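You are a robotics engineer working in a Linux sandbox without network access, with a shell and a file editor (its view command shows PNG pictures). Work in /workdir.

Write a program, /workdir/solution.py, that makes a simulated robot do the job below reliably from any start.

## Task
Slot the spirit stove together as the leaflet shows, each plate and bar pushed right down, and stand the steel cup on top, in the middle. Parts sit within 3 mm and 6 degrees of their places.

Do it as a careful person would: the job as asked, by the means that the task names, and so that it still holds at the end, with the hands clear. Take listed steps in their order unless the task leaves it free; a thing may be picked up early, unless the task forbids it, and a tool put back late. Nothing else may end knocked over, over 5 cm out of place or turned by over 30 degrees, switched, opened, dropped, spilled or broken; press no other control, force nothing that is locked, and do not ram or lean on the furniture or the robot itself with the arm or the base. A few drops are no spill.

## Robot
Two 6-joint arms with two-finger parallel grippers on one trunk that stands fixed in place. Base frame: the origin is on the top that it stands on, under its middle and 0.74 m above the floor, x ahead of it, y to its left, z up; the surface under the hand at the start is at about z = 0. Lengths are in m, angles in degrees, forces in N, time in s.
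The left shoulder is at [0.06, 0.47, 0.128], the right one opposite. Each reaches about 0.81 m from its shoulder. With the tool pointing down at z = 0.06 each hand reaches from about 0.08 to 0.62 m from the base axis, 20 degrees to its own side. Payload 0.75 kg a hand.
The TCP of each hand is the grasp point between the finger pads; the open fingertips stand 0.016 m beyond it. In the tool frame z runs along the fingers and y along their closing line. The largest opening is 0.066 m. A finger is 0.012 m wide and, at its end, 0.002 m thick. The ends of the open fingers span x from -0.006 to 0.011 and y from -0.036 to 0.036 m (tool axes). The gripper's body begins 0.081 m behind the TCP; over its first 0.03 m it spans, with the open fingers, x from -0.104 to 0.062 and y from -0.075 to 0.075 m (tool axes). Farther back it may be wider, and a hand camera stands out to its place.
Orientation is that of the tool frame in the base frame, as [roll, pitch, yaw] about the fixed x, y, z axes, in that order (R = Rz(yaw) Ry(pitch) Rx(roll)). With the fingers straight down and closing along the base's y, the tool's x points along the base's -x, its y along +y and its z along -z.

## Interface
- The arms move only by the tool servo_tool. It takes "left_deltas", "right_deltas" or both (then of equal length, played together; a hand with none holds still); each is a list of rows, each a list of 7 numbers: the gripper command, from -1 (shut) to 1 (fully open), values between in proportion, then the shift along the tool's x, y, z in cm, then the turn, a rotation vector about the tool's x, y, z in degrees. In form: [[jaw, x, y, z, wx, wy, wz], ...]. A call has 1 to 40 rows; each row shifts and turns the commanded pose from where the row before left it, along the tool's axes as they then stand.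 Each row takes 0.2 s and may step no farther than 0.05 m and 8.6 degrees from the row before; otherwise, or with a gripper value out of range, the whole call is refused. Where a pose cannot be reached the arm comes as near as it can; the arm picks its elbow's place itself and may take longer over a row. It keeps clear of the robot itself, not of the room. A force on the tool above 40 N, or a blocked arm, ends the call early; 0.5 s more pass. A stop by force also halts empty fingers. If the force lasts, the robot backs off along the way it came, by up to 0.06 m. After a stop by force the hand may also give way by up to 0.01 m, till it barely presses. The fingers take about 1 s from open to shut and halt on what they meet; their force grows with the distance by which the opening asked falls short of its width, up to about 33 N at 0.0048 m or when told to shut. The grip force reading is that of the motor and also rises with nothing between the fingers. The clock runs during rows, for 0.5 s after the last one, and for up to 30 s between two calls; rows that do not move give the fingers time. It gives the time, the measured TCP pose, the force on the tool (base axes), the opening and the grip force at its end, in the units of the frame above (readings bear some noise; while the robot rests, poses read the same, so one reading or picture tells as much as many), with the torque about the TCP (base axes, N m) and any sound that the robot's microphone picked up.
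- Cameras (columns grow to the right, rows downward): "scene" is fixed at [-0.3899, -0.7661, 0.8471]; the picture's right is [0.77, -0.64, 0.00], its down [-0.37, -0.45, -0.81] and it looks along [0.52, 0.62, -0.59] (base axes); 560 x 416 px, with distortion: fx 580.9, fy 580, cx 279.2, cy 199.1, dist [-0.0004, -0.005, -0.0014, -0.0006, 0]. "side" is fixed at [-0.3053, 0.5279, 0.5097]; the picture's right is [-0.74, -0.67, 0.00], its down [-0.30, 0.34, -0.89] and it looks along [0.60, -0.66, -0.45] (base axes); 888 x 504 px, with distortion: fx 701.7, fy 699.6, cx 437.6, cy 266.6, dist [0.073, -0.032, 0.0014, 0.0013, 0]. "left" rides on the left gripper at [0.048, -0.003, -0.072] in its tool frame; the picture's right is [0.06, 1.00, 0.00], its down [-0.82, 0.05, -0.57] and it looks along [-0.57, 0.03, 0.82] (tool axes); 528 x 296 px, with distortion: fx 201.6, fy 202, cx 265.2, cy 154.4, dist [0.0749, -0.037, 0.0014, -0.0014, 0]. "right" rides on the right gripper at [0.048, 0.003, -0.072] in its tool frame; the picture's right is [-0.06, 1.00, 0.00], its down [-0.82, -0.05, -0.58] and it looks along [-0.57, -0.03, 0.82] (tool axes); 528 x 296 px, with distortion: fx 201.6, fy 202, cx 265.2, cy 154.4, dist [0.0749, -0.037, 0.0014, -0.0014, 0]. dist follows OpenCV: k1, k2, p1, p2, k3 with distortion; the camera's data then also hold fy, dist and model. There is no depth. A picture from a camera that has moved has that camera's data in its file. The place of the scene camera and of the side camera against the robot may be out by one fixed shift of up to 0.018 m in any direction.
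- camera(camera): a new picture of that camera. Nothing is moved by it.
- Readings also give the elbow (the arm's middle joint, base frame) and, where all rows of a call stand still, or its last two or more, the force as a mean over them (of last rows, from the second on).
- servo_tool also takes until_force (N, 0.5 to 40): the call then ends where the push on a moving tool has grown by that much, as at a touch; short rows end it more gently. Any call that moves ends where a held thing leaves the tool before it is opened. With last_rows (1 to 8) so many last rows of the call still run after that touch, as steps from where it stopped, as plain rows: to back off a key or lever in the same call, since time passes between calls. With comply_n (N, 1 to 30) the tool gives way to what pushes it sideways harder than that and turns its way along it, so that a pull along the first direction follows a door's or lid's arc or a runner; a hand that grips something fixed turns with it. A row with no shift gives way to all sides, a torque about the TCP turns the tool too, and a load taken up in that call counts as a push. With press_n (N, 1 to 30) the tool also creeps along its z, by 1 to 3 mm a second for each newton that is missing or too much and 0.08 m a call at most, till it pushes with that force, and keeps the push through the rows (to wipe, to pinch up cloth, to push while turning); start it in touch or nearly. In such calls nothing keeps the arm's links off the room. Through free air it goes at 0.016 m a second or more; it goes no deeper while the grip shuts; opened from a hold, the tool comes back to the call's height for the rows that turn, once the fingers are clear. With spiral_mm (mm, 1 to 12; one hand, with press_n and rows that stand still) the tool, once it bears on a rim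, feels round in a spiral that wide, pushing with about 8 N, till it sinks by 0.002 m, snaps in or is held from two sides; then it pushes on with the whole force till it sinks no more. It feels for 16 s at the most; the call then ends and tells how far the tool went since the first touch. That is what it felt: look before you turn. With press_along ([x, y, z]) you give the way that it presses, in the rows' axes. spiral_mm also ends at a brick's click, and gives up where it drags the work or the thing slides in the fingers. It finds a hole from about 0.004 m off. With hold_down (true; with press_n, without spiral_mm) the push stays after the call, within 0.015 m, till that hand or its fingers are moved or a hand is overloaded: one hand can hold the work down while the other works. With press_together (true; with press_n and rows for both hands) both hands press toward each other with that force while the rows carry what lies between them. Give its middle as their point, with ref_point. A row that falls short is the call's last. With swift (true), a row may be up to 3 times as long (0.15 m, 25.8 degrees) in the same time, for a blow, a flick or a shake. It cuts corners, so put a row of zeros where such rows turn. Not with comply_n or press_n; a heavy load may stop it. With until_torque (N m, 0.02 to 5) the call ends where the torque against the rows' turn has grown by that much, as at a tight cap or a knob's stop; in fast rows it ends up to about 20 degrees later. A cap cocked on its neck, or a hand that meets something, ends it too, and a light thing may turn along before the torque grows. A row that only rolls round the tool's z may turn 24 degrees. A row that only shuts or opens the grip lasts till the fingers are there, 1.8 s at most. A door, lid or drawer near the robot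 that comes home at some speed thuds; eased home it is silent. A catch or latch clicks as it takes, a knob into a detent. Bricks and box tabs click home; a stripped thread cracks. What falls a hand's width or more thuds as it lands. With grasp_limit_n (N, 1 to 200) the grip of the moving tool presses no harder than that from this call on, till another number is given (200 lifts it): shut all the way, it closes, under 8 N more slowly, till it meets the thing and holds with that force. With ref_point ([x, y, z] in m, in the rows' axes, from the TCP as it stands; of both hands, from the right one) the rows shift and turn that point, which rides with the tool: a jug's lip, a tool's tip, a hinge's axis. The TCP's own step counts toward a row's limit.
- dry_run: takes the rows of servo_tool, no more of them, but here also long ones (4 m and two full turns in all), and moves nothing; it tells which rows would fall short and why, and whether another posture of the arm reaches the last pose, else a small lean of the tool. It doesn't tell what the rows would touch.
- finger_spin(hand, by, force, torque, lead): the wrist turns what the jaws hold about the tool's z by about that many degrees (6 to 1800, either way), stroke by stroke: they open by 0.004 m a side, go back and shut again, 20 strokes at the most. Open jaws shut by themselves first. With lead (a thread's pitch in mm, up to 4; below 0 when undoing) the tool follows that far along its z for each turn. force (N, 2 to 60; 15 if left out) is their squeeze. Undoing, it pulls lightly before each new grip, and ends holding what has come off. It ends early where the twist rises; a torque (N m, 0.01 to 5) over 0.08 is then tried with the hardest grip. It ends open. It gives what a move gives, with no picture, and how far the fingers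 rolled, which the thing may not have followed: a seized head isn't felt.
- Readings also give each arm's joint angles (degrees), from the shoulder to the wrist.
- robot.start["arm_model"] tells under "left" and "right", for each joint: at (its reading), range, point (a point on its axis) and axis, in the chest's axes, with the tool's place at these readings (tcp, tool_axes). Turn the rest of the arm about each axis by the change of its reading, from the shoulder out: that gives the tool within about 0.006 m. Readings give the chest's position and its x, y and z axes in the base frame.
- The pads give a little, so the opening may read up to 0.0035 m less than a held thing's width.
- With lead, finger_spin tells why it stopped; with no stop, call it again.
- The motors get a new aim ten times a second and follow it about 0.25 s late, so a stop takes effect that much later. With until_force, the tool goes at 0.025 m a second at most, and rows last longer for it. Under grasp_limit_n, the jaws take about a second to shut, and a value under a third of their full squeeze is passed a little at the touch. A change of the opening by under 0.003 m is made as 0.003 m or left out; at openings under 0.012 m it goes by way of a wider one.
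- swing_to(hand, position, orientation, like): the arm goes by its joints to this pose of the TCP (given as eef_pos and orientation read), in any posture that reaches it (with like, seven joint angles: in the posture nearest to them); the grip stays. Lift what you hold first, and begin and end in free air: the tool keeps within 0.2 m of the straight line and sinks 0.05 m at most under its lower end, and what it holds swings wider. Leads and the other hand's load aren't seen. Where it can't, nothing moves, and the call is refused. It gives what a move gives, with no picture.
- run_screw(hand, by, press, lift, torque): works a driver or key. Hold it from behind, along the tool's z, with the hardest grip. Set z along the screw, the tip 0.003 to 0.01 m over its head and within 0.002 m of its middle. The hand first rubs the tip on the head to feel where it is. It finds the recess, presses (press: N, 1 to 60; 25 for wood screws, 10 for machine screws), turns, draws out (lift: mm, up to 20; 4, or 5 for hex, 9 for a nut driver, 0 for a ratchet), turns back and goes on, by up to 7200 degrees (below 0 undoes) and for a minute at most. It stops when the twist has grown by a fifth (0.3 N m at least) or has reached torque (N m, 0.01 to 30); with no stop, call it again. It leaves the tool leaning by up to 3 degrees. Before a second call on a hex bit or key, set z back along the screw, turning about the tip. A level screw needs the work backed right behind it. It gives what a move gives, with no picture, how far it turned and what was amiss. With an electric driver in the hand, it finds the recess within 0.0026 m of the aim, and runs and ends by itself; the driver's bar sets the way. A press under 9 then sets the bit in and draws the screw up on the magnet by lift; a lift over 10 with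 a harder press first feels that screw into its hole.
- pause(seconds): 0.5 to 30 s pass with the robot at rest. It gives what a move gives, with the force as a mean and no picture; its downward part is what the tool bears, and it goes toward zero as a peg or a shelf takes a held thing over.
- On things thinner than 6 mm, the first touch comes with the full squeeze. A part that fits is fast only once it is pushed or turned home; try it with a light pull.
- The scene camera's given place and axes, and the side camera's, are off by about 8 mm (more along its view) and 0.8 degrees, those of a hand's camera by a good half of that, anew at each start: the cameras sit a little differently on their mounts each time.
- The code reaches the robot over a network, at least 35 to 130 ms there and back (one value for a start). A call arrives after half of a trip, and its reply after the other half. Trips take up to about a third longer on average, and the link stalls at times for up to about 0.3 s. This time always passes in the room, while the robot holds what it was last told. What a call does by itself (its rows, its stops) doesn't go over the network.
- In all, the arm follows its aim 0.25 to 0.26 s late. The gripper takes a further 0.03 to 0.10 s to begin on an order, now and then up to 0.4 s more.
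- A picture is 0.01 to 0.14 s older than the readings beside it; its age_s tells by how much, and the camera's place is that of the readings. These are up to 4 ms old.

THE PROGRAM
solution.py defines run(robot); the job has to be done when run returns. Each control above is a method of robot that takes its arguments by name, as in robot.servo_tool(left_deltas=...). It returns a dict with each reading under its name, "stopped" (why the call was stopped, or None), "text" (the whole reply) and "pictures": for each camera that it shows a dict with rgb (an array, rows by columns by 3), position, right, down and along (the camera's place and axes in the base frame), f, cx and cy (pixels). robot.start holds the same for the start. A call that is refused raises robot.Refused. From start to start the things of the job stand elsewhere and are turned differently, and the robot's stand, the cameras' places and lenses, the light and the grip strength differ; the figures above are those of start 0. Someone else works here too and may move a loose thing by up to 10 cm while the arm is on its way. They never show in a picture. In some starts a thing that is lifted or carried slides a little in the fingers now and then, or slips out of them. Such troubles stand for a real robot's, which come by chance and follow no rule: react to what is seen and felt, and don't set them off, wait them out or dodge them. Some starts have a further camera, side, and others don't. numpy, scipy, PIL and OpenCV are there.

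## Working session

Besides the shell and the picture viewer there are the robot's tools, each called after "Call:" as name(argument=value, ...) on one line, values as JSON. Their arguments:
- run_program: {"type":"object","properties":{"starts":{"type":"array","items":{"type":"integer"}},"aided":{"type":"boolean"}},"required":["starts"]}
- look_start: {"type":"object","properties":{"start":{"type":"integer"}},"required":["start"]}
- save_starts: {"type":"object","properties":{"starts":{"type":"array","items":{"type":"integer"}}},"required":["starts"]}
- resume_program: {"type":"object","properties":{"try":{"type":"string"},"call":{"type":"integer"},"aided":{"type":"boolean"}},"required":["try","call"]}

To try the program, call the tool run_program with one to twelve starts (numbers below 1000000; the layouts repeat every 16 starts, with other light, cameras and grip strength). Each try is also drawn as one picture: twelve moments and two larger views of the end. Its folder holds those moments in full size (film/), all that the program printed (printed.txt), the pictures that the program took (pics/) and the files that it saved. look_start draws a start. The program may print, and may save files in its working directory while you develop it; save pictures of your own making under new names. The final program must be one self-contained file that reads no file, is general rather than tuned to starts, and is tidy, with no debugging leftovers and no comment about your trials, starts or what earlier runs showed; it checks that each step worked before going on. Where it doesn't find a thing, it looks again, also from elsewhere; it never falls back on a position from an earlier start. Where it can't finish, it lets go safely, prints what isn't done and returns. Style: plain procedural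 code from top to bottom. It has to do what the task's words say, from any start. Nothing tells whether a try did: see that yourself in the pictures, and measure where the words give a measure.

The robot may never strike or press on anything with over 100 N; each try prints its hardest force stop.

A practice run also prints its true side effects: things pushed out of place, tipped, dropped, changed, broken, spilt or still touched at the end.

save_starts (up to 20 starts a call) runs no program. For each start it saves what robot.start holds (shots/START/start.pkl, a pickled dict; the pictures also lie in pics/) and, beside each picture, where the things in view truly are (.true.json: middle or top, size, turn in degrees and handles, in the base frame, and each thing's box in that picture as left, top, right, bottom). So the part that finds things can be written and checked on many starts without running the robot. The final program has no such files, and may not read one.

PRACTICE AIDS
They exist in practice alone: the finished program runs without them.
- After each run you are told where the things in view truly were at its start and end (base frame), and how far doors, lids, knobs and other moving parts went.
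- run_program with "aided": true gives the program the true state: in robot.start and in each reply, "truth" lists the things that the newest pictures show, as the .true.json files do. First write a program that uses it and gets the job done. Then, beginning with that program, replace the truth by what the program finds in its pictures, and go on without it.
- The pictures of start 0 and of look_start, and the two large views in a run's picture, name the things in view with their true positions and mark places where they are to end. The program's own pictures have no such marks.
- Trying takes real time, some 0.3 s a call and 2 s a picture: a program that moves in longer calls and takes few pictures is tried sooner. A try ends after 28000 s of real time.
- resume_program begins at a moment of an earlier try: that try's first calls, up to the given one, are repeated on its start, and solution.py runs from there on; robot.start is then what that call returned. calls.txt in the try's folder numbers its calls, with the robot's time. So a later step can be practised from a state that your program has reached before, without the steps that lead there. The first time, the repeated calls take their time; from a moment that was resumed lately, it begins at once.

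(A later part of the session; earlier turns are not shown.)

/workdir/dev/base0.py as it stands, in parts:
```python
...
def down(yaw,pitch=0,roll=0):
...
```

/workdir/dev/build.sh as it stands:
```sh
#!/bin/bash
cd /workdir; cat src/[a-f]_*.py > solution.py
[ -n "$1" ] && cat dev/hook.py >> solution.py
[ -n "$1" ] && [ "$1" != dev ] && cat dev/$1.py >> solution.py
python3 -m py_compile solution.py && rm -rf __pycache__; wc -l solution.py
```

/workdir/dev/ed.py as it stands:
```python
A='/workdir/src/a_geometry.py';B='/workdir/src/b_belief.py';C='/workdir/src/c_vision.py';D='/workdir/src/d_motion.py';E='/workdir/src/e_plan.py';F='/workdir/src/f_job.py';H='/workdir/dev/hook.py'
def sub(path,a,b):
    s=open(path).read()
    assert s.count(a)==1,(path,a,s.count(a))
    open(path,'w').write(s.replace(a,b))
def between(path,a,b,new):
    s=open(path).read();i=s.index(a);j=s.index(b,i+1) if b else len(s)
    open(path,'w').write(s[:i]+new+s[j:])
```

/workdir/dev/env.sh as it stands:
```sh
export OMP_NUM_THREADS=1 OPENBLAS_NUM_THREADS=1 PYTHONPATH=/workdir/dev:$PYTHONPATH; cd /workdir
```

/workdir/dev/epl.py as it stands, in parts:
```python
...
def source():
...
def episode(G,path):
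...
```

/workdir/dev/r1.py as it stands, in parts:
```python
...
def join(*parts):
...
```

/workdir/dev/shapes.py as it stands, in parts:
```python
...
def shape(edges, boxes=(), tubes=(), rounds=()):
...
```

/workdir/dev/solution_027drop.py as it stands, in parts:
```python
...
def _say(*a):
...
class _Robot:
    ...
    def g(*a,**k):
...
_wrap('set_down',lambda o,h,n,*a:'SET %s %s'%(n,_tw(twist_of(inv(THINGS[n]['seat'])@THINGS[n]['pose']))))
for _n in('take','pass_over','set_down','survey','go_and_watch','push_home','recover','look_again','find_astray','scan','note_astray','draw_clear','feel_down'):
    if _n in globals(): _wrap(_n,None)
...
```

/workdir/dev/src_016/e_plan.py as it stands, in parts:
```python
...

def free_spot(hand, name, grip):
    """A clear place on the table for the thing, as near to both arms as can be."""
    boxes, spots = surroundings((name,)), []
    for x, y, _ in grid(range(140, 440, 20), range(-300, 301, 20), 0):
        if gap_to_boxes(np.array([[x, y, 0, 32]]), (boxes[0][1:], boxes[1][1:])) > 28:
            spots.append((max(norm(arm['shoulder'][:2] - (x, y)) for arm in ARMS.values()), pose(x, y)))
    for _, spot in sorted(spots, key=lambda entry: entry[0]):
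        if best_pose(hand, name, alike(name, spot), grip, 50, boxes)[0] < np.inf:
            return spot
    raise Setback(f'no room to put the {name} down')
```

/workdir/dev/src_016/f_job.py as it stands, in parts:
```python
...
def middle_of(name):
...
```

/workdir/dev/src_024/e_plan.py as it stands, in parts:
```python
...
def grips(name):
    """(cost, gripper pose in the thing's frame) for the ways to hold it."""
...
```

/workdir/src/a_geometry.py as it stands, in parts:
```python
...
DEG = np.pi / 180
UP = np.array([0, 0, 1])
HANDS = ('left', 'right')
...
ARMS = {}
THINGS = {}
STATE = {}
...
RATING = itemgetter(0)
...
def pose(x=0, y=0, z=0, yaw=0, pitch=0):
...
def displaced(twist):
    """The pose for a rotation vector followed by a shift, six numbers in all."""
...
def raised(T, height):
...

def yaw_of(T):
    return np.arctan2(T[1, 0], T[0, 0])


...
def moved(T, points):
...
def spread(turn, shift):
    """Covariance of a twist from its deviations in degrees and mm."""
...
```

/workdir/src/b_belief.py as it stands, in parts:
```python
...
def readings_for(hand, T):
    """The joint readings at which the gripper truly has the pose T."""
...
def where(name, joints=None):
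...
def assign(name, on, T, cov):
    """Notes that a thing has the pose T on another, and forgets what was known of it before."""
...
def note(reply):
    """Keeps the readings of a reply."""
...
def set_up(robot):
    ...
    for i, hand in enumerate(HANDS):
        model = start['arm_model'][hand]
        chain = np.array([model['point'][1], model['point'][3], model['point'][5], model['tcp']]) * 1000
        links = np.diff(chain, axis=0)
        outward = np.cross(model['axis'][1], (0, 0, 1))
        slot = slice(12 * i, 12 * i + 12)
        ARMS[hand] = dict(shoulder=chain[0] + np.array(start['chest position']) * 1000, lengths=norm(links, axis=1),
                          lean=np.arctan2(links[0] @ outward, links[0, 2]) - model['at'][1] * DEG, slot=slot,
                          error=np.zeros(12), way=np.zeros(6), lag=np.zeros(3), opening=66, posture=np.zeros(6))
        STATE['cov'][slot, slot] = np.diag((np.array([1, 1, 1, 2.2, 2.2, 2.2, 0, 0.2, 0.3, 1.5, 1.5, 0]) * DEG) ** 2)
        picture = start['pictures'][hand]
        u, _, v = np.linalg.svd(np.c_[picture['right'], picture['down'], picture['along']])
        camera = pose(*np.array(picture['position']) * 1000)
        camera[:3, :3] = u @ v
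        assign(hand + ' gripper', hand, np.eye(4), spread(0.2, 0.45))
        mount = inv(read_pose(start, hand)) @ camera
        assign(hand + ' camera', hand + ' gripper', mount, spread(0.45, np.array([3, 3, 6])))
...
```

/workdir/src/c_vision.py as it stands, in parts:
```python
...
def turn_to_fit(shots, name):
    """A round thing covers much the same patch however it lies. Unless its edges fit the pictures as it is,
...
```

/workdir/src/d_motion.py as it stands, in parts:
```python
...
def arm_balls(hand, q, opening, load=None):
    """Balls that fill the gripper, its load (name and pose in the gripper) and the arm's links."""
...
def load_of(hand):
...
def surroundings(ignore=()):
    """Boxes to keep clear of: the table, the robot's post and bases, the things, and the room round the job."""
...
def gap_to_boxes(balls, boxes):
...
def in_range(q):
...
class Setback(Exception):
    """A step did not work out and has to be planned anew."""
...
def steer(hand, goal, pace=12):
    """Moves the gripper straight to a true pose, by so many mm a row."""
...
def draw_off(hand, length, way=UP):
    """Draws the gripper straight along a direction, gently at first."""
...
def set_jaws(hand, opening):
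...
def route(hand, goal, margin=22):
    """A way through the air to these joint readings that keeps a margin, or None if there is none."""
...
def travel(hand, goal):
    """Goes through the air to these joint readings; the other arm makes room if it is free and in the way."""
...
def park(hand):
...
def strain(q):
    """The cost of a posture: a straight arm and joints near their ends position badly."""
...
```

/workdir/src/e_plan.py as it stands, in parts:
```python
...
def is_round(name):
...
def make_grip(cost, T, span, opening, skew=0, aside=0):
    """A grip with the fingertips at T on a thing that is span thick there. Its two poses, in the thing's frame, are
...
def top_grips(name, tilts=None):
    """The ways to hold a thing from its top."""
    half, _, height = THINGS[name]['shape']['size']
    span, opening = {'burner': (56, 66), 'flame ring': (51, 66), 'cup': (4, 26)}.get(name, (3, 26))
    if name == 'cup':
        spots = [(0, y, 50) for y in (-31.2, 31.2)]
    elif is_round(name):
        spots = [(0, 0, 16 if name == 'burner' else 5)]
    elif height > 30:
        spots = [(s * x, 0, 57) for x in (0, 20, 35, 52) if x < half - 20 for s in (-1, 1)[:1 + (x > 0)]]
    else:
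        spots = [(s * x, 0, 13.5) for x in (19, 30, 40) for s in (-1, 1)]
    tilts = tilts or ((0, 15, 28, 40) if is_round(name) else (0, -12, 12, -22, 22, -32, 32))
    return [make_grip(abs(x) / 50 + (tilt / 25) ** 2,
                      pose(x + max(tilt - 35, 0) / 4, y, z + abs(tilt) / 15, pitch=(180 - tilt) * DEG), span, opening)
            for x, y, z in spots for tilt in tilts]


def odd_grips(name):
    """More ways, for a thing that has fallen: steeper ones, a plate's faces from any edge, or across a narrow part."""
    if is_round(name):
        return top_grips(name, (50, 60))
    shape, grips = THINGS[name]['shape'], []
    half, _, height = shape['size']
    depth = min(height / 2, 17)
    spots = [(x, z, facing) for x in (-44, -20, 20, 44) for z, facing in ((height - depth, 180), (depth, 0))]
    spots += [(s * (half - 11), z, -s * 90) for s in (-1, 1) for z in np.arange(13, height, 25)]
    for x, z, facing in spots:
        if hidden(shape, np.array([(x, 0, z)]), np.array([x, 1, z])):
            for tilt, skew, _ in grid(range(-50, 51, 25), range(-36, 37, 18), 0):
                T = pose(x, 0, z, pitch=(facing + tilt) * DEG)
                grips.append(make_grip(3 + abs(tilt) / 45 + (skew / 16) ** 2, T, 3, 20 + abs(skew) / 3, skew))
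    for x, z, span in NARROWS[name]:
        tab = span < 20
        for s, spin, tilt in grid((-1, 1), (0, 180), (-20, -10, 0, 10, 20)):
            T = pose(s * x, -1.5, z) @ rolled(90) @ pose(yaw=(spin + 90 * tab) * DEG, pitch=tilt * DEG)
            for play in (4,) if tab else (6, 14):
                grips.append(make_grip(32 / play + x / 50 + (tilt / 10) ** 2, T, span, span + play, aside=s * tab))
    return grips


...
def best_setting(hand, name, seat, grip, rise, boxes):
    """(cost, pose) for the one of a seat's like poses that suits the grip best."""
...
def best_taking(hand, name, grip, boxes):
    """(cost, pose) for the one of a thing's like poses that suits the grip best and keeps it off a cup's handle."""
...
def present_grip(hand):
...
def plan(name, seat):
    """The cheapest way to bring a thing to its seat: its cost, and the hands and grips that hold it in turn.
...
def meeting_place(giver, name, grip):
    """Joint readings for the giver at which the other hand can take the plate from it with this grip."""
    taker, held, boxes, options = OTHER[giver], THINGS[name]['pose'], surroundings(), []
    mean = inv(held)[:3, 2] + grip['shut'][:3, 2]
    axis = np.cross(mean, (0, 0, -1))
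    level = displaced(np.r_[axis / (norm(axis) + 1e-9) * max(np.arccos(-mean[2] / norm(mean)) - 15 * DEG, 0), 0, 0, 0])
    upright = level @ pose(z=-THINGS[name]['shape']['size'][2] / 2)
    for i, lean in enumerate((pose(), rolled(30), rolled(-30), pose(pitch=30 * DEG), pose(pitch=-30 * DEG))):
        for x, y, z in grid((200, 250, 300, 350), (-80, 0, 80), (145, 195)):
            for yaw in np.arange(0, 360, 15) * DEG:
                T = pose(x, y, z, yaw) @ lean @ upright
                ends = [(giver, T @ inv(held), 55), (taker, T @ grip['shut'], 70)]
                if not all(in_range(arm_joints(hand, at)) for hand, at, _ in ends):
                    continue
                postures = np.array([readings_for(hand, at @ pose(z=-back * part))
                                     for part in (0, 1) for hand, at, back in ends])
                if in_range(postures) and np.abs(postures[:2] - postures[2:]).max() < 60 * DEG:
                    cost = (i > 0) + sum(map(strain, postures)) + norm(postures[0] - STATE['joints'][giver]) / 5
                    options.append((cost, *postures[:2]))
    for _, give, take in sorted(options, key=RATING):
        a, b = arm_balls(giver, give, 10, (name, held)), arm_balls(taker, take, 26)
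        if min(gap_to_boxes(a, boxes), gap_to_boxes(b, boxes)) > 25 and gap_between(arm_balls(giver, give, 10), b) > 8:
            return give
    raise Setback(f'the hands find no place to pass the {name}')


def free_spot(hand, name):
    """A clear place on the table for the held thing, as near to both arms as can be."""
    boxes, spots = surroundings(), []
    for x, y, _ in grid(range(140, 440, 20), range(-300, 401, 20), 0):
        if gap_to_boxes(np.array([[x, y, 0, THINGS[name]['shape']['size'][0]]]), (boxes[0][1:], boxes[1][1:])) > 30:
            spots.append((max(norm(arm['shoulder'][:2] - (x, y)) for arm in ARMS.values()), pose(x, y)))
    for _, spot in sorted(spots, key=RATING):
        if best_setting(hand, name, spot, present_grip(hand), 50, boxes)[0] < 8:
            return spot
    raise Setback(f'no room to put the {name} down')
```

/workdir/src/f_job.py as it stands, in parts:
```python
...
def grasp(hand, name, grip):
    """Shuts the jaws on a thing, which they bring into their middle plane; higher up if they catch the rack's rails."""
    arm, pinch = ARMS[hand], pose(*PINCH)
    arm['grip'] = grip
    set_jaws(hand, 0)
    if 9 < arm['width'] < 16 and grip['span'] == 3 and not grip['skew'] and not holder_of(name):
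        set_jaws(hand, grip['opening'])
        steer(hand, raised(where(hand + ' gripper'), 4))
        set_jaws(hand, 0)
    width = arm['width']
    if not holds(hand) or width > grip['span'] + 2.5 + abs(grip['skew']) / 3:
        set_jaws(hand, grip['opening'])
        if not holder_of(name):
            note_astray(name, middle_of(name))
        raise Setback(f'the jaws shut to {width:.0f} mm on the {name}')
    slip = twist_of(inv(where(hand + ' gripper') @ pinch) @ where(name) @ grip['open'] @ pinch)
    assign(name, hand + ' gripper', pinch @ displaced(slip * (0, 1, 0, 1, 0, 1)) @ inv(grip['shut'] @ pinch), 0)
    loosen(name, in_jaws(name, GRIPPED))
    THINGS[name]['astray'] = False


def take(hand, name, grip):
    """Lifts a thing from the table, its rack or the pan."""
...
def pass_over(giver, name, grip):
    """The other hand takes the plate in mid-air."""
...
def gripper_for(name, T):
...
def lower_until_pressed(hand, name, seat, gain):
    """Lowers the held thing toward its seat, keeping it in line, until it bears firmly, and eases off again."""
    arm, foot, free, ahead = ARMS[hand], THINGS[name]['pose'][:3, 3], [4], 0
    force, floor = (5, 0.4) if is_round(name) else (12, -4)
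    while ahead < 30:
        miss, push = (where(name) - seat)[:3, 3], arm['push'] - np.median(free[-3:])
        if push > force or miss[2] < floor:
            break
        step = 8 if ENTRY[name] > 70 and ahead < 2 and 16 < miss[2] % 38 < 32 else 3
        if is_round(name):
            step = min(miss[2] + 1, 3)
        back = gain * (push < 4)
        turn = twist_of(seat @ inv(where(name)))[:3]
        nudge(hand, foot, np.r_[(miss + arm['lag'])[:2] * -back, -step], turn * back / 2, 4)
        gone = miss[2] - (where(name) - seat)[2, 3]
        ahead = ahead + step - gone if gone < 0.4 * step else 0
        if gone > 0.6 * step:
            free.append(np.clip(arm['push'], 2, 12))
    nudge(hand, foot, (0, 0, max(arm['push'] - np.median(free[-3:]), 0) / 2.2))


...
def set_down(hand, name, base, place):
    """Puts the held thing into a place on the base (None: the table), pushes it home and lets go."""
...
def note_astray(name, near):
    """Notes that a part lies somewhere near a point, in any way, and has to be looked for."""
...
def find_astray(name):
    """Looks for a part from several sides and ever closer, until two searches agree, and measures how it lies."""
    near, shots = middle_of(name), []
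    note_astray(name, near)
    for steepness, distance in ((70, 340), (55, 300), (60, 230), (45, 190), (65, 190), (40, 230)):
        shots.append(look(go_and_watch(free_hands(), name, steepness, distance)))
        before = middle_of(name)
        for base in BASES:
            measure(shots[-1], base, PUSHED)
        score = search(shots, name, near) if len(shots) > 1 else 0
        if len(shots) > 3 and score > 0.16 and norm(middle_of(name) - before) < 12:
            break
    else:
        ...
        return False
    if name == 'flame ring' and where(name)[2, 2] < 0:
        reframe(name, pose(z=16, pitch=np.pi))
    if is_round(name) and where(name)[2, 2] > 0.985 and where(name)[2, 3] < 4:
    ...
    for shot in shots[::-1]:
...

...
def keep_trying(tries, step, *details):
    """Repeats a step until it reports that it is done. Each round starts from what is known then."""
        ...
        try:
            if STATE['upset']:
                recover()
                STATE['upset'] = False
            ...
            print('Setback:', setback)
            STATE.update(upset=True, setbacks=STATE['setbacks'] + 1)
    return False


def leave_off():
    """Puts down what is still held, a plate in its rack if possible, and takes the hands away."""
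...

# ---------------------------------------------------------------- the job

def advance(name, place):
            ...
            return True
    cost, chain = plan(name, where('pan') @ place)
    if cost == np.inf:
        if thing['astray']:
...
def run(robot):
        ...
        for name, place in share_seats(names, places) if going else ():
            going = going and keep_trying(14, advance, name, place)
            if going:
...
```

```bash
cd /workdir; . dev/env.sh; python3 - <<'E'
import sys; sys.path.insert(0,'dev')
from ed import *
sub(F,"""    if name == 'flame ring' and where(name)[2, 2] < 0:
""","""    if is_round(name):
        turn_to_fit(shots[-3:], name)
    if name == 'flame ring' and where(name)[2, 2] < 0:
""")
sub(E,'''"""A clear place on the table for the held thing, as near to both arms as can be."""''','''"""A place on the table for the held thing: clear of the others, and as near to both arms as can be."""''')
sub(E,"""        if gap_to_boxes(np.array([[x, y, 0, THINGS[name]['shape']['size'][0]]]), (boxes[0][1:], boxes[1][1:])) > 30:
            spots.append((max(norm(arm['shoulder'][:2] - (x, y)) for arm in ARMS.values()), pose(x, y)))
""","""        gap = gap_to_boxes(np.array([[x, y, 0, THINGS[name]['shape']['size'][0]]]), (boxes[0][1:], boxes[1][1:]))
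        reach = max(norm(arm['shoulder'][:2] - (x, y)) for arm in ARMS.values())
        if gap > 0:
            spots.append((reach + 30 * max(30 - gap, 0), pose(x, y)))
""")
sub(F,"""    arm['grip'] = grip
    set_jaws(hand, 0)
""","""    arm.update(grip=grip, setbacks=0)
    set_jaws(hand, 0)
""")
sub(B,"""opening=66, posture=np.zeros(6))""","""opening=66, posture=np.zeros(6),
                          setbacks=0)""")
sub(F,"""            STATE.update(upset=True, setbacks=STATE['setbacks'] + 1)
""","""            STATE['upset'] = True
            for record in (STATE, *ARMS.values()):
                record['setbacks'] += 1
""")
between(F,"def leave_off():","# ---------------------------------------------------------------- the job",'''def put_aside(hand):
    """Frees a hand. A plate goes back into its rack if that works; otherwise the thing is lowered onto the table
    by touch, since it may sit in the fingers in any way, and is then looked for."""
    name = load_of(hand)[0]
    if 'home' in THINGS[name]:
        set_down(hand, name, *THINGS[name].pop('home'))
        return
    spot = best_setting(hand, name, free_spot(hand, name), present_grip(hand), 50, surroundings())[1]
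    travel(hand, readings_for(hand, gripper_for(name, raised(spot, 50))))
    steer(hand, gripper_for(name, raised(spot, 25)))
    lower_until_pressed(hand, name, spot, 0)
    note_astray(name, middle_of(name))
    set_jaws(hand, ARMS[hand]['grip']['opening'])
    draw_off(hand, 70)


def leave_off():
    """Puts down what is still held, and takes the hands away."""
    STATE['missing'] = []
    for hand in HANDS:
        if load_of(hand):
            put_aside(hand)
    for hand in HANDS:
        park(hand)
    return True


''')
sub(F,"""    cost, chain = plan(name, where('pan') @ place)
""","""    if holder and ARMS[holder]['setbacks'] > 2:
        put_aside(holder)
        raise Setback(f'the {name} had to be put aside')
    cost, chain = plan(name, where('pan') @ place)
""")
sub(F,"keep_trying(14, advance","keep_trying(18, advance")
sub(F,'''    """Puts down what is still held, and takes the hands away."""
    STATE['missing'] = []
''','''    """Puts down what is still held, and takes the hands away."""
''')
E
grep -n "leave_off" -A3 src/f_job.py | tail -8; grep -n "^def recover" -A18 src/f_job.py
```

```text
434:def leave_off():
435-    """Puts down what is still held, and takes the hands away."""
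436-    for hand in HANDS:
437-        if load_of(hand):
--
503:    if not keep_trying(4, leave_off):
504-        print('The hands could not be freed and taken away.')
505-    print('Not done: ' + ', '.join(undone) if undone else 'The stove is put together and the cup stands on it.')
382:def recover():
383-    """After a setback: frees the hands, draws them clear and finds what has gone astray."""
384-    note(STATE['robot'].pause(seconds=0.5))
385-    for hand in HANDS:
386-        if load_of(hand) and not holds(hand):
387-            name = load_of(hand)[0]
388-            note_astray(name, 0.7 * middle_of(name) + 0.3 * THINGS[name]['taken at'])
389-    for hand in free_hands():
390-        if ARMS[hand]['opening'] == 0:
391-            set_jaws(hand, min(ARMS[hand]['width'] + 23, 66))
392-    for hand in sorted(HANDS, key=lambda hand: hand not in free_hands()):
393-        draw_clear(hand)
394-    while STATE['missing']:
395-        name = STATE['missing'][-1]
396-        look_again(name)
397-        STATE['missing'] = [other for other in STATE['missing'] if other != name]
398-
399-
400-def keep_trying(tries, step, *details):
```

```bash
cd /workdir; . dev/env.sh; python3 - <<'E'
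import sys; sys.path.insert(0,'dev')
from ed import *
sub(F,"""        put_aside(holder)
        raise""","""        ARMS[holder]['setbacks'] = 0
        put_aside(holder)
        raise""")
E
cat > /tmp/t.py <<'E'
import sys;sys.path.insert(0,'/workdir/dev')
from epl import *
G=source();np.set_printoptions(precision=1,suppress=True)
e=episode(G,'/workdir/dev/eps/028_41_068.pkl')
for h in G['HANDS']: G['ARMS'][h]['setbacks']=0
G['search'](e['shots'],'burner',e['near']);G['turn_to_fit'](e['shots'][-3:],'burner')
for x in e['shots'][::-1]: G['measure'](x,'burner',G['SHIFTED']/4)
T0=G['where']('burner');m=G['middle_of']('burner');print(T0,m)
for (x,y) in ((m[0],m[1]),(400,200),(450,380),(200,0),(350,-30),(150,270)):
  out=[]
  for yaw in range(0,360,30):
    G['THINGS']['burner']['pose']=G['pose'](x,y,28,np.radians(yaw),np.pi/2)@G['pose'](z=-19)
    c,ch=G['plan']('burner',G['where']('pan')@G['pose'](z=6))
    out.append('%4.1f %-8s'%(c,''.join('%s%d'%(h[0],np.degrees(np.arccos(-g['shut'][2,2]))+.5) for h,g in ch)))
  print(int(x),int(y),'|'.join(out))
E
python3 /tmp/t.py
```

```text
[[  0.    0.2   1.  317.7]
 [  0.    1.   -0.2 189.4]
 [ -1.    0.    0.   28.2]
 [  0.    0.    0.    1. ]] [336.4 186.5  28.3]
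336 186  inf         | 6.2 l60     | 4.5 l50     | 6.4 l60     | 7.3 l60     | 7.2 l60     | 4.7 l50     | 4.5 l50     | 5.4 l50     | inf         | inf         | inf         
400 200  inf         | inf         |15.7 l60     | 6.3 l60     | 6.4 l60     | 5.6 l50     | 4.7 l50     | 4.7 l50     | 6.8 l60     | inf         | inf         | inf         
450 380  inf         | inf         | inf         | inf         | inf         | inf         | inf         | 4.7 l50     | 7.6 l50     |11.2 l60     | inf         | inf         
200 0  6.2 l60     | 6.3 l60     | 4.6 l50     | 5.8 l50     | 5.0 l50     | inf         | inf         | inf         | 4.9 r50     | inf         | inf         | 6.6 l60     
350 -30  inf         | inf         | inf         |14.9 l60     | 5.4 l50     | 4.4 r50     | 4.6 r50     | 7.5 l60     | inf         |13.8 r60     | inf         | inf         
150 270  6.8 l60     | inf         | inf         | inf         |15.1 l60     | 4.6 l50     | 3.0 l40     | 2.9 l40     | 2.9 l40     | 4.4 l50     | 6.2 l60     | 4.4 l50     
```

```bash
cd /workdir; . dev/env.sh; python3 - <<'E'
import sys; sys.path.insert(0,'dev')
from ed import *
sub(A,"def yaw_of(T):",'''def tipped_down(direction, slant):
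    """The least turn that brings a direction within so many degrees of straight down."""
    axis = np.cross(direction, -UP)
    angle = max(np.arccos(-direction[2] / norm(direction)) - slant * DEG, 0)
    return displaced(np.r_[axis / (norm(axis) + 1e-9) * angle, 0, 0, 0])


def yaw_of(T):''')
between(E,"    mean = inv(held)[:3, 2]","    for i, lean in enumerate","""    upright = tipped_down(inv(held)[:3, 2] + grip['shut'][:3, 2], 15) @ pose(z=-THINGS[name]['shape']['size'][2] / 2)
""")
sub(E,"def free_spot(hand, name):","def free_spot(hand, name, grip):")
sub(E,"""        if best_setting(hand, name, spot, present_grip(hand), 50, boxes)[0] < 8:
            return spot
""","""        cost, T = best_setting(hand, name, spot, grip, 50, boxes)
        if cost < 8:
            return T
""")
between(E,"""    if is_round(name):
        return top_grips(name, (50, 60))""","    depth = min(height / 2, 17)","""    shape, grips = THINGS[name]['shape'], []
    half, _, height = shape['size']
    if is_round(name):
        for tilt in () if name == 'cup' else (75, 90, 105, 135, 150):
            T = pose(z=0.4 * height, pitch=(180 - tilt) * DEG) @ pose(z=10)
            grips.append(make_grip(tilt / 5, T, 2 * half, 66))
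        return top_grips(name, (50, 60)) + grips
""")
between(F,"def put_aside(hand):","def leave_off",'''def put_aside(hand):
    """Frees a hand. A plate goes back into its rack if that works. Otherwise the thing is lowered onto the table
    by touch, as upright as the grip allows, and has to be looked for."""
    name, grip = load_of(hand)[0], present_grip(hand)
    ARMS[hand]['setbacks'] = 0
    if 'home' in THINGS[name]:
        set_down(hand, name, *THINGS[name].pop('home'))
        return
    tipped = tipped_down(grip['shut'][:3, 2], 50)
    corners = moved(tipped, THINGS[name]['shape']['edges'][:, 0])
    tipped[:3, 3] = -np.r_[corners[:, :2].mean(0), corners[:, 2].min()]
    seat = free_spot(hand, name, dict(grip, shut=tipped @ grip['shut'])) @ tipped
    travel(hand, readings_for(hand, gripper_for(name, raised(seat, 50))))
    steer(hand, gripper_for(name, raised(seat, 25)))
    lower_until_pressed(hand, name, seat, 0)
    note_astray(name, middle_of(name))
    set_jaws(hand, grip['opening'])
    draw_off(hand, 70)


''')
between(F,"    if holder and ARMS[holder]['setbacks'] > 2:","    cost, chain = plan(","""    if holder and ARMS[holder]['setbacks'] > 2:
        put_aside(holder)
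        return False
""")
sub(F,"""    elif is_round(name):
        set_down(holder, name, None, free_spot(holder, name))
    else:
        pass_over(holder, name, chain[1][1])
""","""    elif not is_round(name):
        pass_over(holder, name, chain[1][1])
    elif chain[0][1]['shut'][2, 2] < -np.cos(65 * DEG):
        set_down(holder, name, None, free_spot(holder, name, chain[0][1]))
    else:
        put_aside(holder)
""")
sub(F,"            if STATE['upset']:\n","            if STATE['upset'] or STATE['missing']:\n")
sub(H,"'draw_clear','feel_down')","'draw_clear','feel_down','put_aside','turn_to_fit')")
E
sed -i 's/^for (x,y) in .*/for (x,y,t) in ((m[0],m[1],90),(400,200,90),(450,380,90),(200,0,90),(350,-30,90),(150,270,90),(400,200,180),(450,380,180)):/; s/G\[.pose.\](x,y,28,np.radians(yaw),np.pi\/2)/G["pose"](x,y,28 if t==90 else 19,np.radians(yaw),np.radians(t))/' /tmp/t.py; python3 /tmp/t.py | tail -8
```

```text
336 186 11.6 l75l0   | 6.2 l60     | 4.5 l50     | 6.4 l60     | 7.3 l60     | 7.2 l60     | 4.7 l50     | 4.5 l50     | 5.4 l50     |11.6 l75l0   |11.5 l75l0   |11.5 l75l0   
400 200 13.1 l90l0   |13.2 l90l0   |11.7 l75l0   | 6.3 l60     | 6.4 l60     | 5.6 l50     | 4.7 l50     | 4.7 l50     | 6.8 l60     |11.6 l75l0   |13.0 l90l0   |13.1 l90l0   
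450 380 21.8 l105l0  |20.7 l135l0  |26.5 l135l0  |24.3 l105l0  | inf         |17.2 l90l0   |11.9 l75l0   | 4.7 l50     | 7.6 l50     |11.2 l60     |15.7 l90l0   |17.0 l105l0  
200 0  6.2 l60     | 6.3 l60     | 4.6 l50     | 5.8 l50     | 5.0 l50     |11.7 r75l0   |11.7 r75l0   |11.7 l75l0   | 4.9 r50     |11.5 l75l0   |11.7 l75l0   | 6.6 l60     
350 -30 11.6 r75l0   |13.0 r90l0   |11.8 l75l0   |11.6 r75l0   | 5.4 l50     | 4.4 r50     | 4.6 r50     | 7.5 l60     |12.0 l75l0   |13.1 l90l0   |12.1 r75l0   |11.7 r75l0   
150 270  6.8 l60     |11.7 l75l0   |13.3 l90l0   |14.1 l90l0   |11.9 l75l0   | 4.6 l50     | 3.0 l40     | 2.9 l40     | 2.9 l40     | 4.4 l50     | 6.2 l60     | 4.4 l50     
400 200 19.2 l150l0  |19.2 l150l0  |19.2 l150l0  |19.2 l150l0  |19.2 l150l0  |19.2 l150l0  |19.2 l150l0  |19.2 l150l0  |19.2 l150l0  |19.2 l150l0  |19.2 l150l0  |19.2 l150l0  
450 380  inf         | inf         | inf         | inf         | inf         | inf         | inf         | inf         | inf         | inf         | inf         | inf         
```

```bash
cd /workdir; cat > dev/tumble.py <<'E'

# ---------------- deliberate tumbles of the burner and the ring
_adv=advance
def advance(name,place):
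    if name not in('burner','flame ring'): return True
    if 'rng' not in _CUR: _CUR['rng']=np.random.default_rng(int(STATE['robot'].start['pictures']['left']['rgb'].sum()))
    rng=_CUR['rng']
    if name in _CUR: return _adv(name,place)
    boxes=surroundings((name,))
    c,hand,grip=min(((best_taking(h,name,g,boxes)[0]+g['cost']/-3,h,g) for h in HANDS for g in top_grips(name,(28,40,50))),key=RATING)
    take(hand,name,grip);_CUR[name]=1
    boxes=surroundings();want=rng.choice([90,90,100,135])
    for i in range(6000):
        T=pose(rng.uniform(150,430),rng.uniform(-200,380),rng.uniform(36,60),rng.uniform(0,6.28),(want-i/150)*DEG)@pose(yaw=rng.uniform(0,6.28))@pose(z=-THINGS[name]['shape']['size'][2]/2)
        q=readings_for(hand,gripper_for(name,T))
        if in_range(q) and strain(q)<2 and gap_to_boxes(arm_balls(hand,q,66,load_of(hand)),boxes)>6 and gap_to_boxes(np.r_[T[:2,3],0,28][None],(boxes[0][1:],boxes[1][1:]))>12 and route(hand,q) is not None: break
    else: return False
    travel(hand,q);_say('DROP',name,'tilt',want-i/150,T[:3,3]);THINGS[name]['taken at']=middle_of(name)
    if name=='burner' and rng.random()<0.4: _CUR['spoil']=1
    note(STATE['robot'].servo_tool(**{hand+'_deltas':[[1,0,0,0,0,0,0]]}))
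    start=where(hand+' gripper');ARMS[hand]['opening']=66;note_astray(name,middle_of(name));draw_off(hand,60)
    return False
_fa=find_astray
def find_astray(name):
    o=_fa(name)
    if o and _CUR.pop('spoil',0) and where(name)[2,2]<0.5:
        z=where(name)[:3,2];assign(name,None,pose(*middle_of(name),np.arctan2(z[1],z[0]),30*DEG)@pose(z=-19),spread(1,1));_say('SPOILT')
    return o
E
dev/build.sh tumble
```

```text
2022 solution.py
```

Call:
run_program(starts=[120,121,122,123,124,125], aided=true)

```text
start 120: the program ran to its end; ended at 713 s after 410 calls; force stops 0; side effects: none; picture: runs/029_start120/film.png
truly, at the start (base frame, m): stove pan middle [0.321, -0.026, 0.011], turned 2.0 degrees; side plate middle [0.218, 0.224, 0.05], turned -16.0 degrees; side plate middle [0.274, -0.255, 0.05], turned 0.0 degrees; door plate middle [0.274, -0.205, 0.05], turned 0.0 degrees; vent plate middle [0.232, 0.272, 0.05], turned -16.0 degrees; long pot bar middle [0.205, 0.176, 0.025], turned -16.0 degrees; short pot bar middle [0.273, -0.155, 0.025], turned 0.0 degrees; spirit burner middle [0.372, 0.108, 0.019], turned 85.0 degrees; flame ring middle [0.435, 0.283, 0.008], turned -42.0 degrees; steel cup middle [0.427, -0.202, 0.035], turned 21.0 degrees; plate rest middle [0.218, 0.224, 0.011], turned -106.0 degrees; plate rest middle [0.274, -0.205, 0.011], turned -90.0 degrees; stove leaflet middle [0.651, 0.04, 0.133], turned -95.0 degrees; penlight cell middle [0.265, -0.48, 0.012], turned -90.0 degrees
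truly, at the end (base frame, m): stove pan middle [0.321, -0.026, 0.011], turned 2.0 degrees; side plate middle [0.218, 0.224, 0.05], turned -16.0 degrees; side plate middle [0.274, -0.255, 0.05], turned 0.0 degrees; door plate middle [0.274, -0.205, 0.05], turned 0.0 degrees; vent plate middle [0.232, 0.272, 0.05], turned -16.0 degrees; long pot bar middle [0.205, 0.176, 0.025], turned -16.0 degrees; short pot bar middle [0.273, -0.155, 0.025], turned 0.0 degrees; spirit burner middle [0.321, -0.026, 0.025], turned -159.0 degrees; flame ring middle [0.321, -0.027, 0.044], turned 146.0 degrees; steel cup middle [0.427, -0.202, 0.035], turned 21.0 degrees; green flashlight middle [0.38, -0.535, 0.073], turned -81.0 degrees; penlight cell middle [0.265, -0.48, 0.012], turned -90.0 degrees; penlight cell middle [0.265, -0.52, 0.012], turned -90.0 degrees; d cell middle [0.265, -0.569, 0.022], turned -90.0 degrees; battery rest middle [0.265, -0.56, 0.004], turned -90.0 degrees; yellow flashlight middle [0.39, -0.625, 0.098], turned -112.0 degrees
Setback: the burner is not seen over its place
Setback: the right arm does not reach
Setback: the burner does not go down
The stove is put together and the cup stands on it.

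start 121: the program ran to its end; ended at 458 s after 261 calls; force stops 0; side effects: none; picture: runs/029_start121/film.png
truly, at the start (base frame, m): stove pan middle [0.223, 0.15, 0.011], turned 0.0 degrees; side plate middle [0.25, 0.353, 0.05], turned 22.0 degrees; side plate middle [0.272, -0.188, 0.05], turned 5.0 degrees; door plate middle [0.267, -0.139, 0.05], turned 5.0 degrees; vent plate middle [0.231, 0.399, 0.05], turned 22.0 degrees; long pot bar middle [0.269, 0.307, 0.025], turned 22.0 degrees; short pot bar middle [0.263, -0.089, 0.025], turned 5.0 degrees; spirit burner middle [0.405, 0.28, 0.019], turned -14.0 degrees; flame ring middle [0.26, -0.003, 0.008], turned 106.0 degrees; steel cup middle [0.411, 0.075, 0.035], turned -10.0 degrees; plate rest middle [0.267, -0.139, 0.011], turned -85.0 degrees; plate rest middle [0.25, 0.353, 0.011], turned -68.0 degrees; stove leaflet middle [0.591, 0.088, 0.133], turned -91.0 degrees; penlight cell middle [0.215, -0.38, 0.012], turned -90.0 degrees; green flashlight middle [0.33, -0.435, 0.073], turned -81.0 degrees; penlight cell middle [0.215, -0.42, 0.012], turned -90.0 degrees
truly, at the end (base frame, m): stove pan middle [0.223, 0.15, 0.011], turned 0.0 degrees; side plate middle [0.25, 0.353, 0.05], turned 22.0 degrees; side plate middle [0.272, -0.188, 0.05], turned 5.0 degrees; door plate middle [0.267, -0.139, 0.05], turned 5.0 degrees; vent plate middle [0.231, 0.399, 0.05], turned 22.0 degrees; long pot bar middle [0.269, 0.307, 0.025], turned 22.0 degrees; short pot bar middle [0.263, -0.089, 0.025], turned 5.0 degrees; spirit burner middle [0.223, 0.15, 0.025], turned -6.0 degrees; flame ring middle [0.224, 0.15, 0.044], turned -17.0 degrees; steel cup middle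 [0.411, 0.075, 0.035], turned -10.0 degrees; green flashlight middle [0.33, -0.435, 0.073], turned -81.0 degrees; yellow flashlight middle [0.34, -0.525, 0.098], turned -112.0 degrees; d cell middle [0.215, -0.469, 0.022], turned -90.0 degrees; penlight cell middle [0.215, -0.42, 0.012], turned -90.0 degrees; d cell middle [0.215, -0.529, 0.022], turned -90.0 degrees; penlight cell middle [0.215, -0.38, 0.012], turned -90.0 degrees
The stove is put together and the cup stands on it.

start 122: the program ran to its end; ended at 516 s after 319 calls; force stops 0; side effects: none; picture: runs/029_start122/film.png
truly, at the start (base frame, m): stove pan middle [0.239, 0.132, 0.011], turned -91.0 degrees; side plate middle [0.211, 0.322, 0.05], turned -6.0 degrees; side plate middle [0.313, -0.158, 0.05], turned 23.0 degrees; door plate middle [0.293, -0.112, 0.05], turned 23.0 degrees; vent plate middle [0.216, 0.372, 0.05], turned -6.0 degrees; long pot bar middle [0.206, 0.272, 0.025], turned -6.0 degrees; short pot bar middle [0.273, -0.066, 0.025], turned 23.0 degrees; spirit burner middle [0.454, 0.284, 0.019], turned 52.0 degrees; flame ring middle [0.403, 0.166, 0.008], turned 41.0 degrees; steel cup middle [0.458, 0.018, 0.035], turned -65.0 degrees; plate rest middle [0.293, -0.112, 0.011], turned -67.0 degrees; plate rest middle [0.211, 0.322, 0.011], turned -96.0 degrees; stove leaflet middle [0.639, 0.239, 0.133], turned -89.0 degrees; penlight cell middle [0.265, -0.33, 0.012], turned -90.0 degrees; penlight cell middle [0.265, -0.37, 0.012], turned -90.0 degrees; green flashlight middle [0.38, -0.385, 0.073], turned -81.0 degrees
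truly, at the end (base frame, m): stove pan middle [0.239, 0.132, 0.011], turned -91.0 degrees; side plate middle [0.211, 0.322, 0.05], turned -6.0 degrees; side plate middle [0.313, -0.158, 0.05], turned 23.0 degrees; door plate middle [0.293, -0.112, 0.05], turned 23.0 degrees; vent plate middle [0.216, 0.372, 0.05], turned -6.0 degrees; long pot bar middle [0.206, 0.272, 0.025], turned -6.0 degrees; short pot bar middle [0.273, -0.066, 0.025], turned 23.0 degrees; spirit burner middle [0.239, 0.132, 0.025], turned -15.0 degrees; flame ring middle [0.238, 0.131, 0.044], turned -165.0 degrees; steel cup middle [0.459, 0.018, 0.035], turned -65.0 degrees; yellow flashlight middle [0.39, -0.475, 0.098], turned -112.0 degrees; green flashlight middle [0.38, -0.385, 0.073], turned -81.0 degrees; d cell middle [0.265, -0.419, 0.022], turned -90.0 degrees; d cell middle [0.265, -0.479, 0.022], turned -90.0 degrees; penlight cell middle [0.265, -0.37, 0.012], turned -90.0 degrees; battery rest middle [0.265, -0.41, 0.004], turned -90.0 degrees
Setback: the jaws shut to 60 mm on the burner
Setback: the left fingers met something
Setback: the left fingers met something
Setback: the left fingers met something
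Setback: the left fingers met something
Setback: the left fingers met something
The stove is put together and the cup stands on it.

start 123: the program ran to its end; ended at 362 s after 219 calls; force stops 0; side effects: none; picture: runs/029_start123/film.png
truly, at the start (base frame, m): stove pan middle [0.268, 0.005, 0.011], turned -131.0 degrees; side plate middle [0.315, 0.213, 0.05], turned 5.0 degrees; side plate middle [0.326, -0.305, 0.05], turned -8.0 degrees; door plate middle [0.333, -0.255, 0.05], turned -8.0 degrees; vent plate middle [0.311, 0.262, 0.05], turned 5.0 degrees; long pot bar middle [0.319, 0.163, 0.025], turned 5.0 degrees; short pot bar middle [0.34, -0.206, 0.025], turned -8.0 degrees; spirit burner middle [0.47, 0.137, 0.019], turned -112.0 degrees; flame ring middle [0.484, -0.024, 0.008], turned 65.0 degrees; steel cup middle [0.469, -0.218, 0.035], turned 109.0 degrees; plate rest middle [0.333, -0.255, 0.011], turned -98.0 degrees; plate rest middle [0.315, 0.213, 0.011], turned -85.0 degrees; penlight cell middle [0.265, -0.48, 0.012], turned -90.0 degrees; green flashlight middle [0.38, -0.535, 0.073], turned -81.0 degrees; stove leaflet middle [0.649, -0.011, 0.133], turned -93.0 degrees; penlight cell middle [0.265, -0.52, 0.012], turned -90.0 degrees
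truly, at the end (base frame, m): stove pan middle [0.268, 0.005, 0.011], turned -131.0 degrees; side plate middle [0.315, 0.213, 0.05], turned 5.0 degrees; side plate middle [0.326, -0.305, 0.05], turned -8.0 degrees; door plate middle [0.333, -0.255, 0.05], turned -8.0 degrees; vent plate middle [0.311, 0.262, 0.05], turned 5.0 degrees; long pot bar middle [0.337, 0.164, 0.025], turned 4.0 degrees; short pot bar middle [0.34, -0.206, 0.025], turned -8.0 degrees; spirit burner middle [0.269, 0.005, 0.025], turned 37.0 degrees; flame ring middle [0.269, 0.005, 0.044], turned 76.0 degrees; steel cup middle [0.469, -0.218, 0.035], turned 109.0 degrees; green flashlight middle [0.38, -0.535, 0.073], turned -81.0 degrees; penlight cell middle [0.265, -0.48, 0.012], turned -90.0 degrees; penlight cell middle [0.265, -0.52, 0.012], turned -90.0 degrees; d cell middle [0.265, -0.569, 0.022], turned -90.0 degrees; battery rest middle [0.265, -0.56, 0.004], turned -90.0 degrees; yellow flashlight middle [0.39, -0.625, 0.098], turned -112.0 degrees
The stove is put together and the cup stands on it.

start 124: the program ran to its end; ended at 734 s after 404 calls; force stops 0; side effects: none; picture: runs/029_start124/film.png
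truly, at the start (base frame, m): stove pan middle [0.22, 0.091, 0.011], turned 173.0 degrees; side plate middle [0.262, 0.271, 0.05], turned -14.0 degrees; side plate middle [0.312, -0.14, 0.05], turned 22.0 degrees; door plate middle [0.294, -0.094, 0.05], turned 22.0 degrees; vent plate middle [0.275, 0.319, 0.05], turned -14.0 degrees; long pot bar middle [0.25, 0.223, 0.025], turned -14.0 degrees; short pot bar middle [0.275, -0.047, 0.025], turned 22.0 degrees; spirit burner middle [0.464, 0.306, 0.019], turned 87.0 degrees; flame ring middle [0.432, 0.172, 0.008], turned -69.0 degrees; steel cup middle [0.444, 0.045, 0.035], turned -96.0 degrees; plate rest middle [0.294, -0.094, 0.011], turned -68.0 degrees; plate rest middle [0.262, 0.271, 0.011], turned -104.0 degrees; stove leaflet middle [0.646, 0.07, 0.133], turned -93.0 degrees; penlight cell middle [0.265, -0.38, 0.012], turned -90.0 degrees; green flashlight middle [0.38, -0.435, 0.073], turned -81.0 degrees; penlight cell middle [0.265, -0.42, 0.012], turned -90.0 degrees
truly, at the end (base frame, m): stove pan middle [0.22, 0.091, 0.011], turned 173.0 degrees; side plate middle [0.262, 0.271, 0.05], turned -14.0 degrees; side plate middle [0.312, -0.14, 0.05], turned 22.0 degrees; door plate middle [0.294, -0.094, 0.05], turned 22.0 degrees; vent plate middle [0.275, 0.319, 0.05], turned -14.0 degrees; long pot bar middle [0.25, 0.223, 0.025], turned -14.0 degrees; short pot bar middle [0.275, -0.047, 0.025], turned 22.0 degrees; spirit burner middle [0.22, 0.091, 0.025], turned 150.0 degrees; flame ring middle [0.219, 0.09, 0.044], turned 57.0 degrees; steel cup middle [0.444, 0.045, 0.035], turned -96.0 degrees; green flashlight middle [0.38, -0.435, 0.073], turned -81.0 degrees; d cell middle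 [0.265, -0.469, 0.022], turned -90.0 degrees; yellow flashlight middle [0.39, -0.525, 0.098], turned -112.0 degrees; penlight cell middle [0.265, -0.42, 0.012], turned -90.0 degrees; penlight cell middle [0.265, -0.38, 0.012], turned -90.0 degrees; d cell middle [0.265, -0.529, 0.022], turned -90.0 degrees
Setback: the burner is not seen over its place
Setback: the burner is not seen over its place
Setback: the burner is not seen over its place
Setback: the burner has slipped from the right hand
The stove is put together and the cup stands on it.

start 125: the program ran to its end; ended at 369 s after 228 calls; force stops 0; side effects: none; picture: runs/029_start125/film.png
truly, at the start (base frame, m): stove pan middle [0.177, 0.231, 0.011], turned -148.0 degrees; side plate middle [0.289, 0.437, 0.05], turned -2.0 degrees; side plate middle [0.237, -0.023, 0.05], turned 36.0 degrees; door plate middle [0.207, 0.017, 0.05], turned 36.0 degrees; vent plate middle [0.291, 0.487, 0.05], turned -2.0 degrees; long pot bar middle [0.288, 0.387, 0.025], turned -2.0 degrees; short pot bar middle [0.178, 0.057, 0.025], turned 36.0 degrees; spirit burner middle [0.407, 0.407, 0.019], turned 82.0 degrees; flame ring middle [0.365, 0.276, 0.008], turned -102.0 degrees; steel cup middle [0.388, 0.138, 0.035], turned -41.0 degrees; yellow flashlight middle [0.34, -0.375, 0.098], turned -112.0 degrees; flashlight leaflet middle [0.559, -0.575, 0.133], turned -90.0 degrees; green flashlight middle [0.33, -0.285, 0.073], turned -81.0 degrees; d cell middle [0.215, -0.379, 0.022], turned -90.0 degrees; plate rest middle [0.289, 0.437, 0.011], turned -92.0 degrees; d cell middle [0.215, -0.319, 0.022], turned -90.0 degrees
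truly, at the end (base frame, m): stove pan middle [0.177, 0.231, 0.011], turned -148.0 degrees; side plate middle [0.289, 0.437, 0.05], turned -2.0 degrees; side plate middle [0.237, -0.023, 0.05], turned 36.0 degrees; door plate middle [0.207, 0.017, 0.05], turned 36.0 degrees; vent plate middle [0.291, 0.487, 0.05], turned -2.0 degrees; long pot bar middle [0.288, 0.387, 0.025], turned -2.0 degrees; short pot bar middle [0.178, 0.057, 0.025], turned 36.0 degrees; spirit burner middle [0.178, 0.231, 0.025], turned -89.0 degrees; flame ring middle [0.177, 0.23, 0.044], turned 176.0 degrees; steel cup middle [0.394, 0.141, 0.035], turned -43.0 degrees; yellow flashlight middle [0.34, -0.375, 0.098], turned -112.0 degrees; d cell middle [0.215, -0.379, 0.022], turned -90.0 degrees; plate rest middle [0.289, 0.437, 0.011], turned -92.0 degrees; green flashlight middle [0.33, -0.285, 0.073], turned -81.0 degrees; d cell middle [0.215, -0.319, 0.022], turned -90.0 degrees; battery rest middle [0.215, -0.31, 0.004], turned -90.0 degrees
Setback: the flame ring is not where it was
The stove is put together and the cup stands on it.
```

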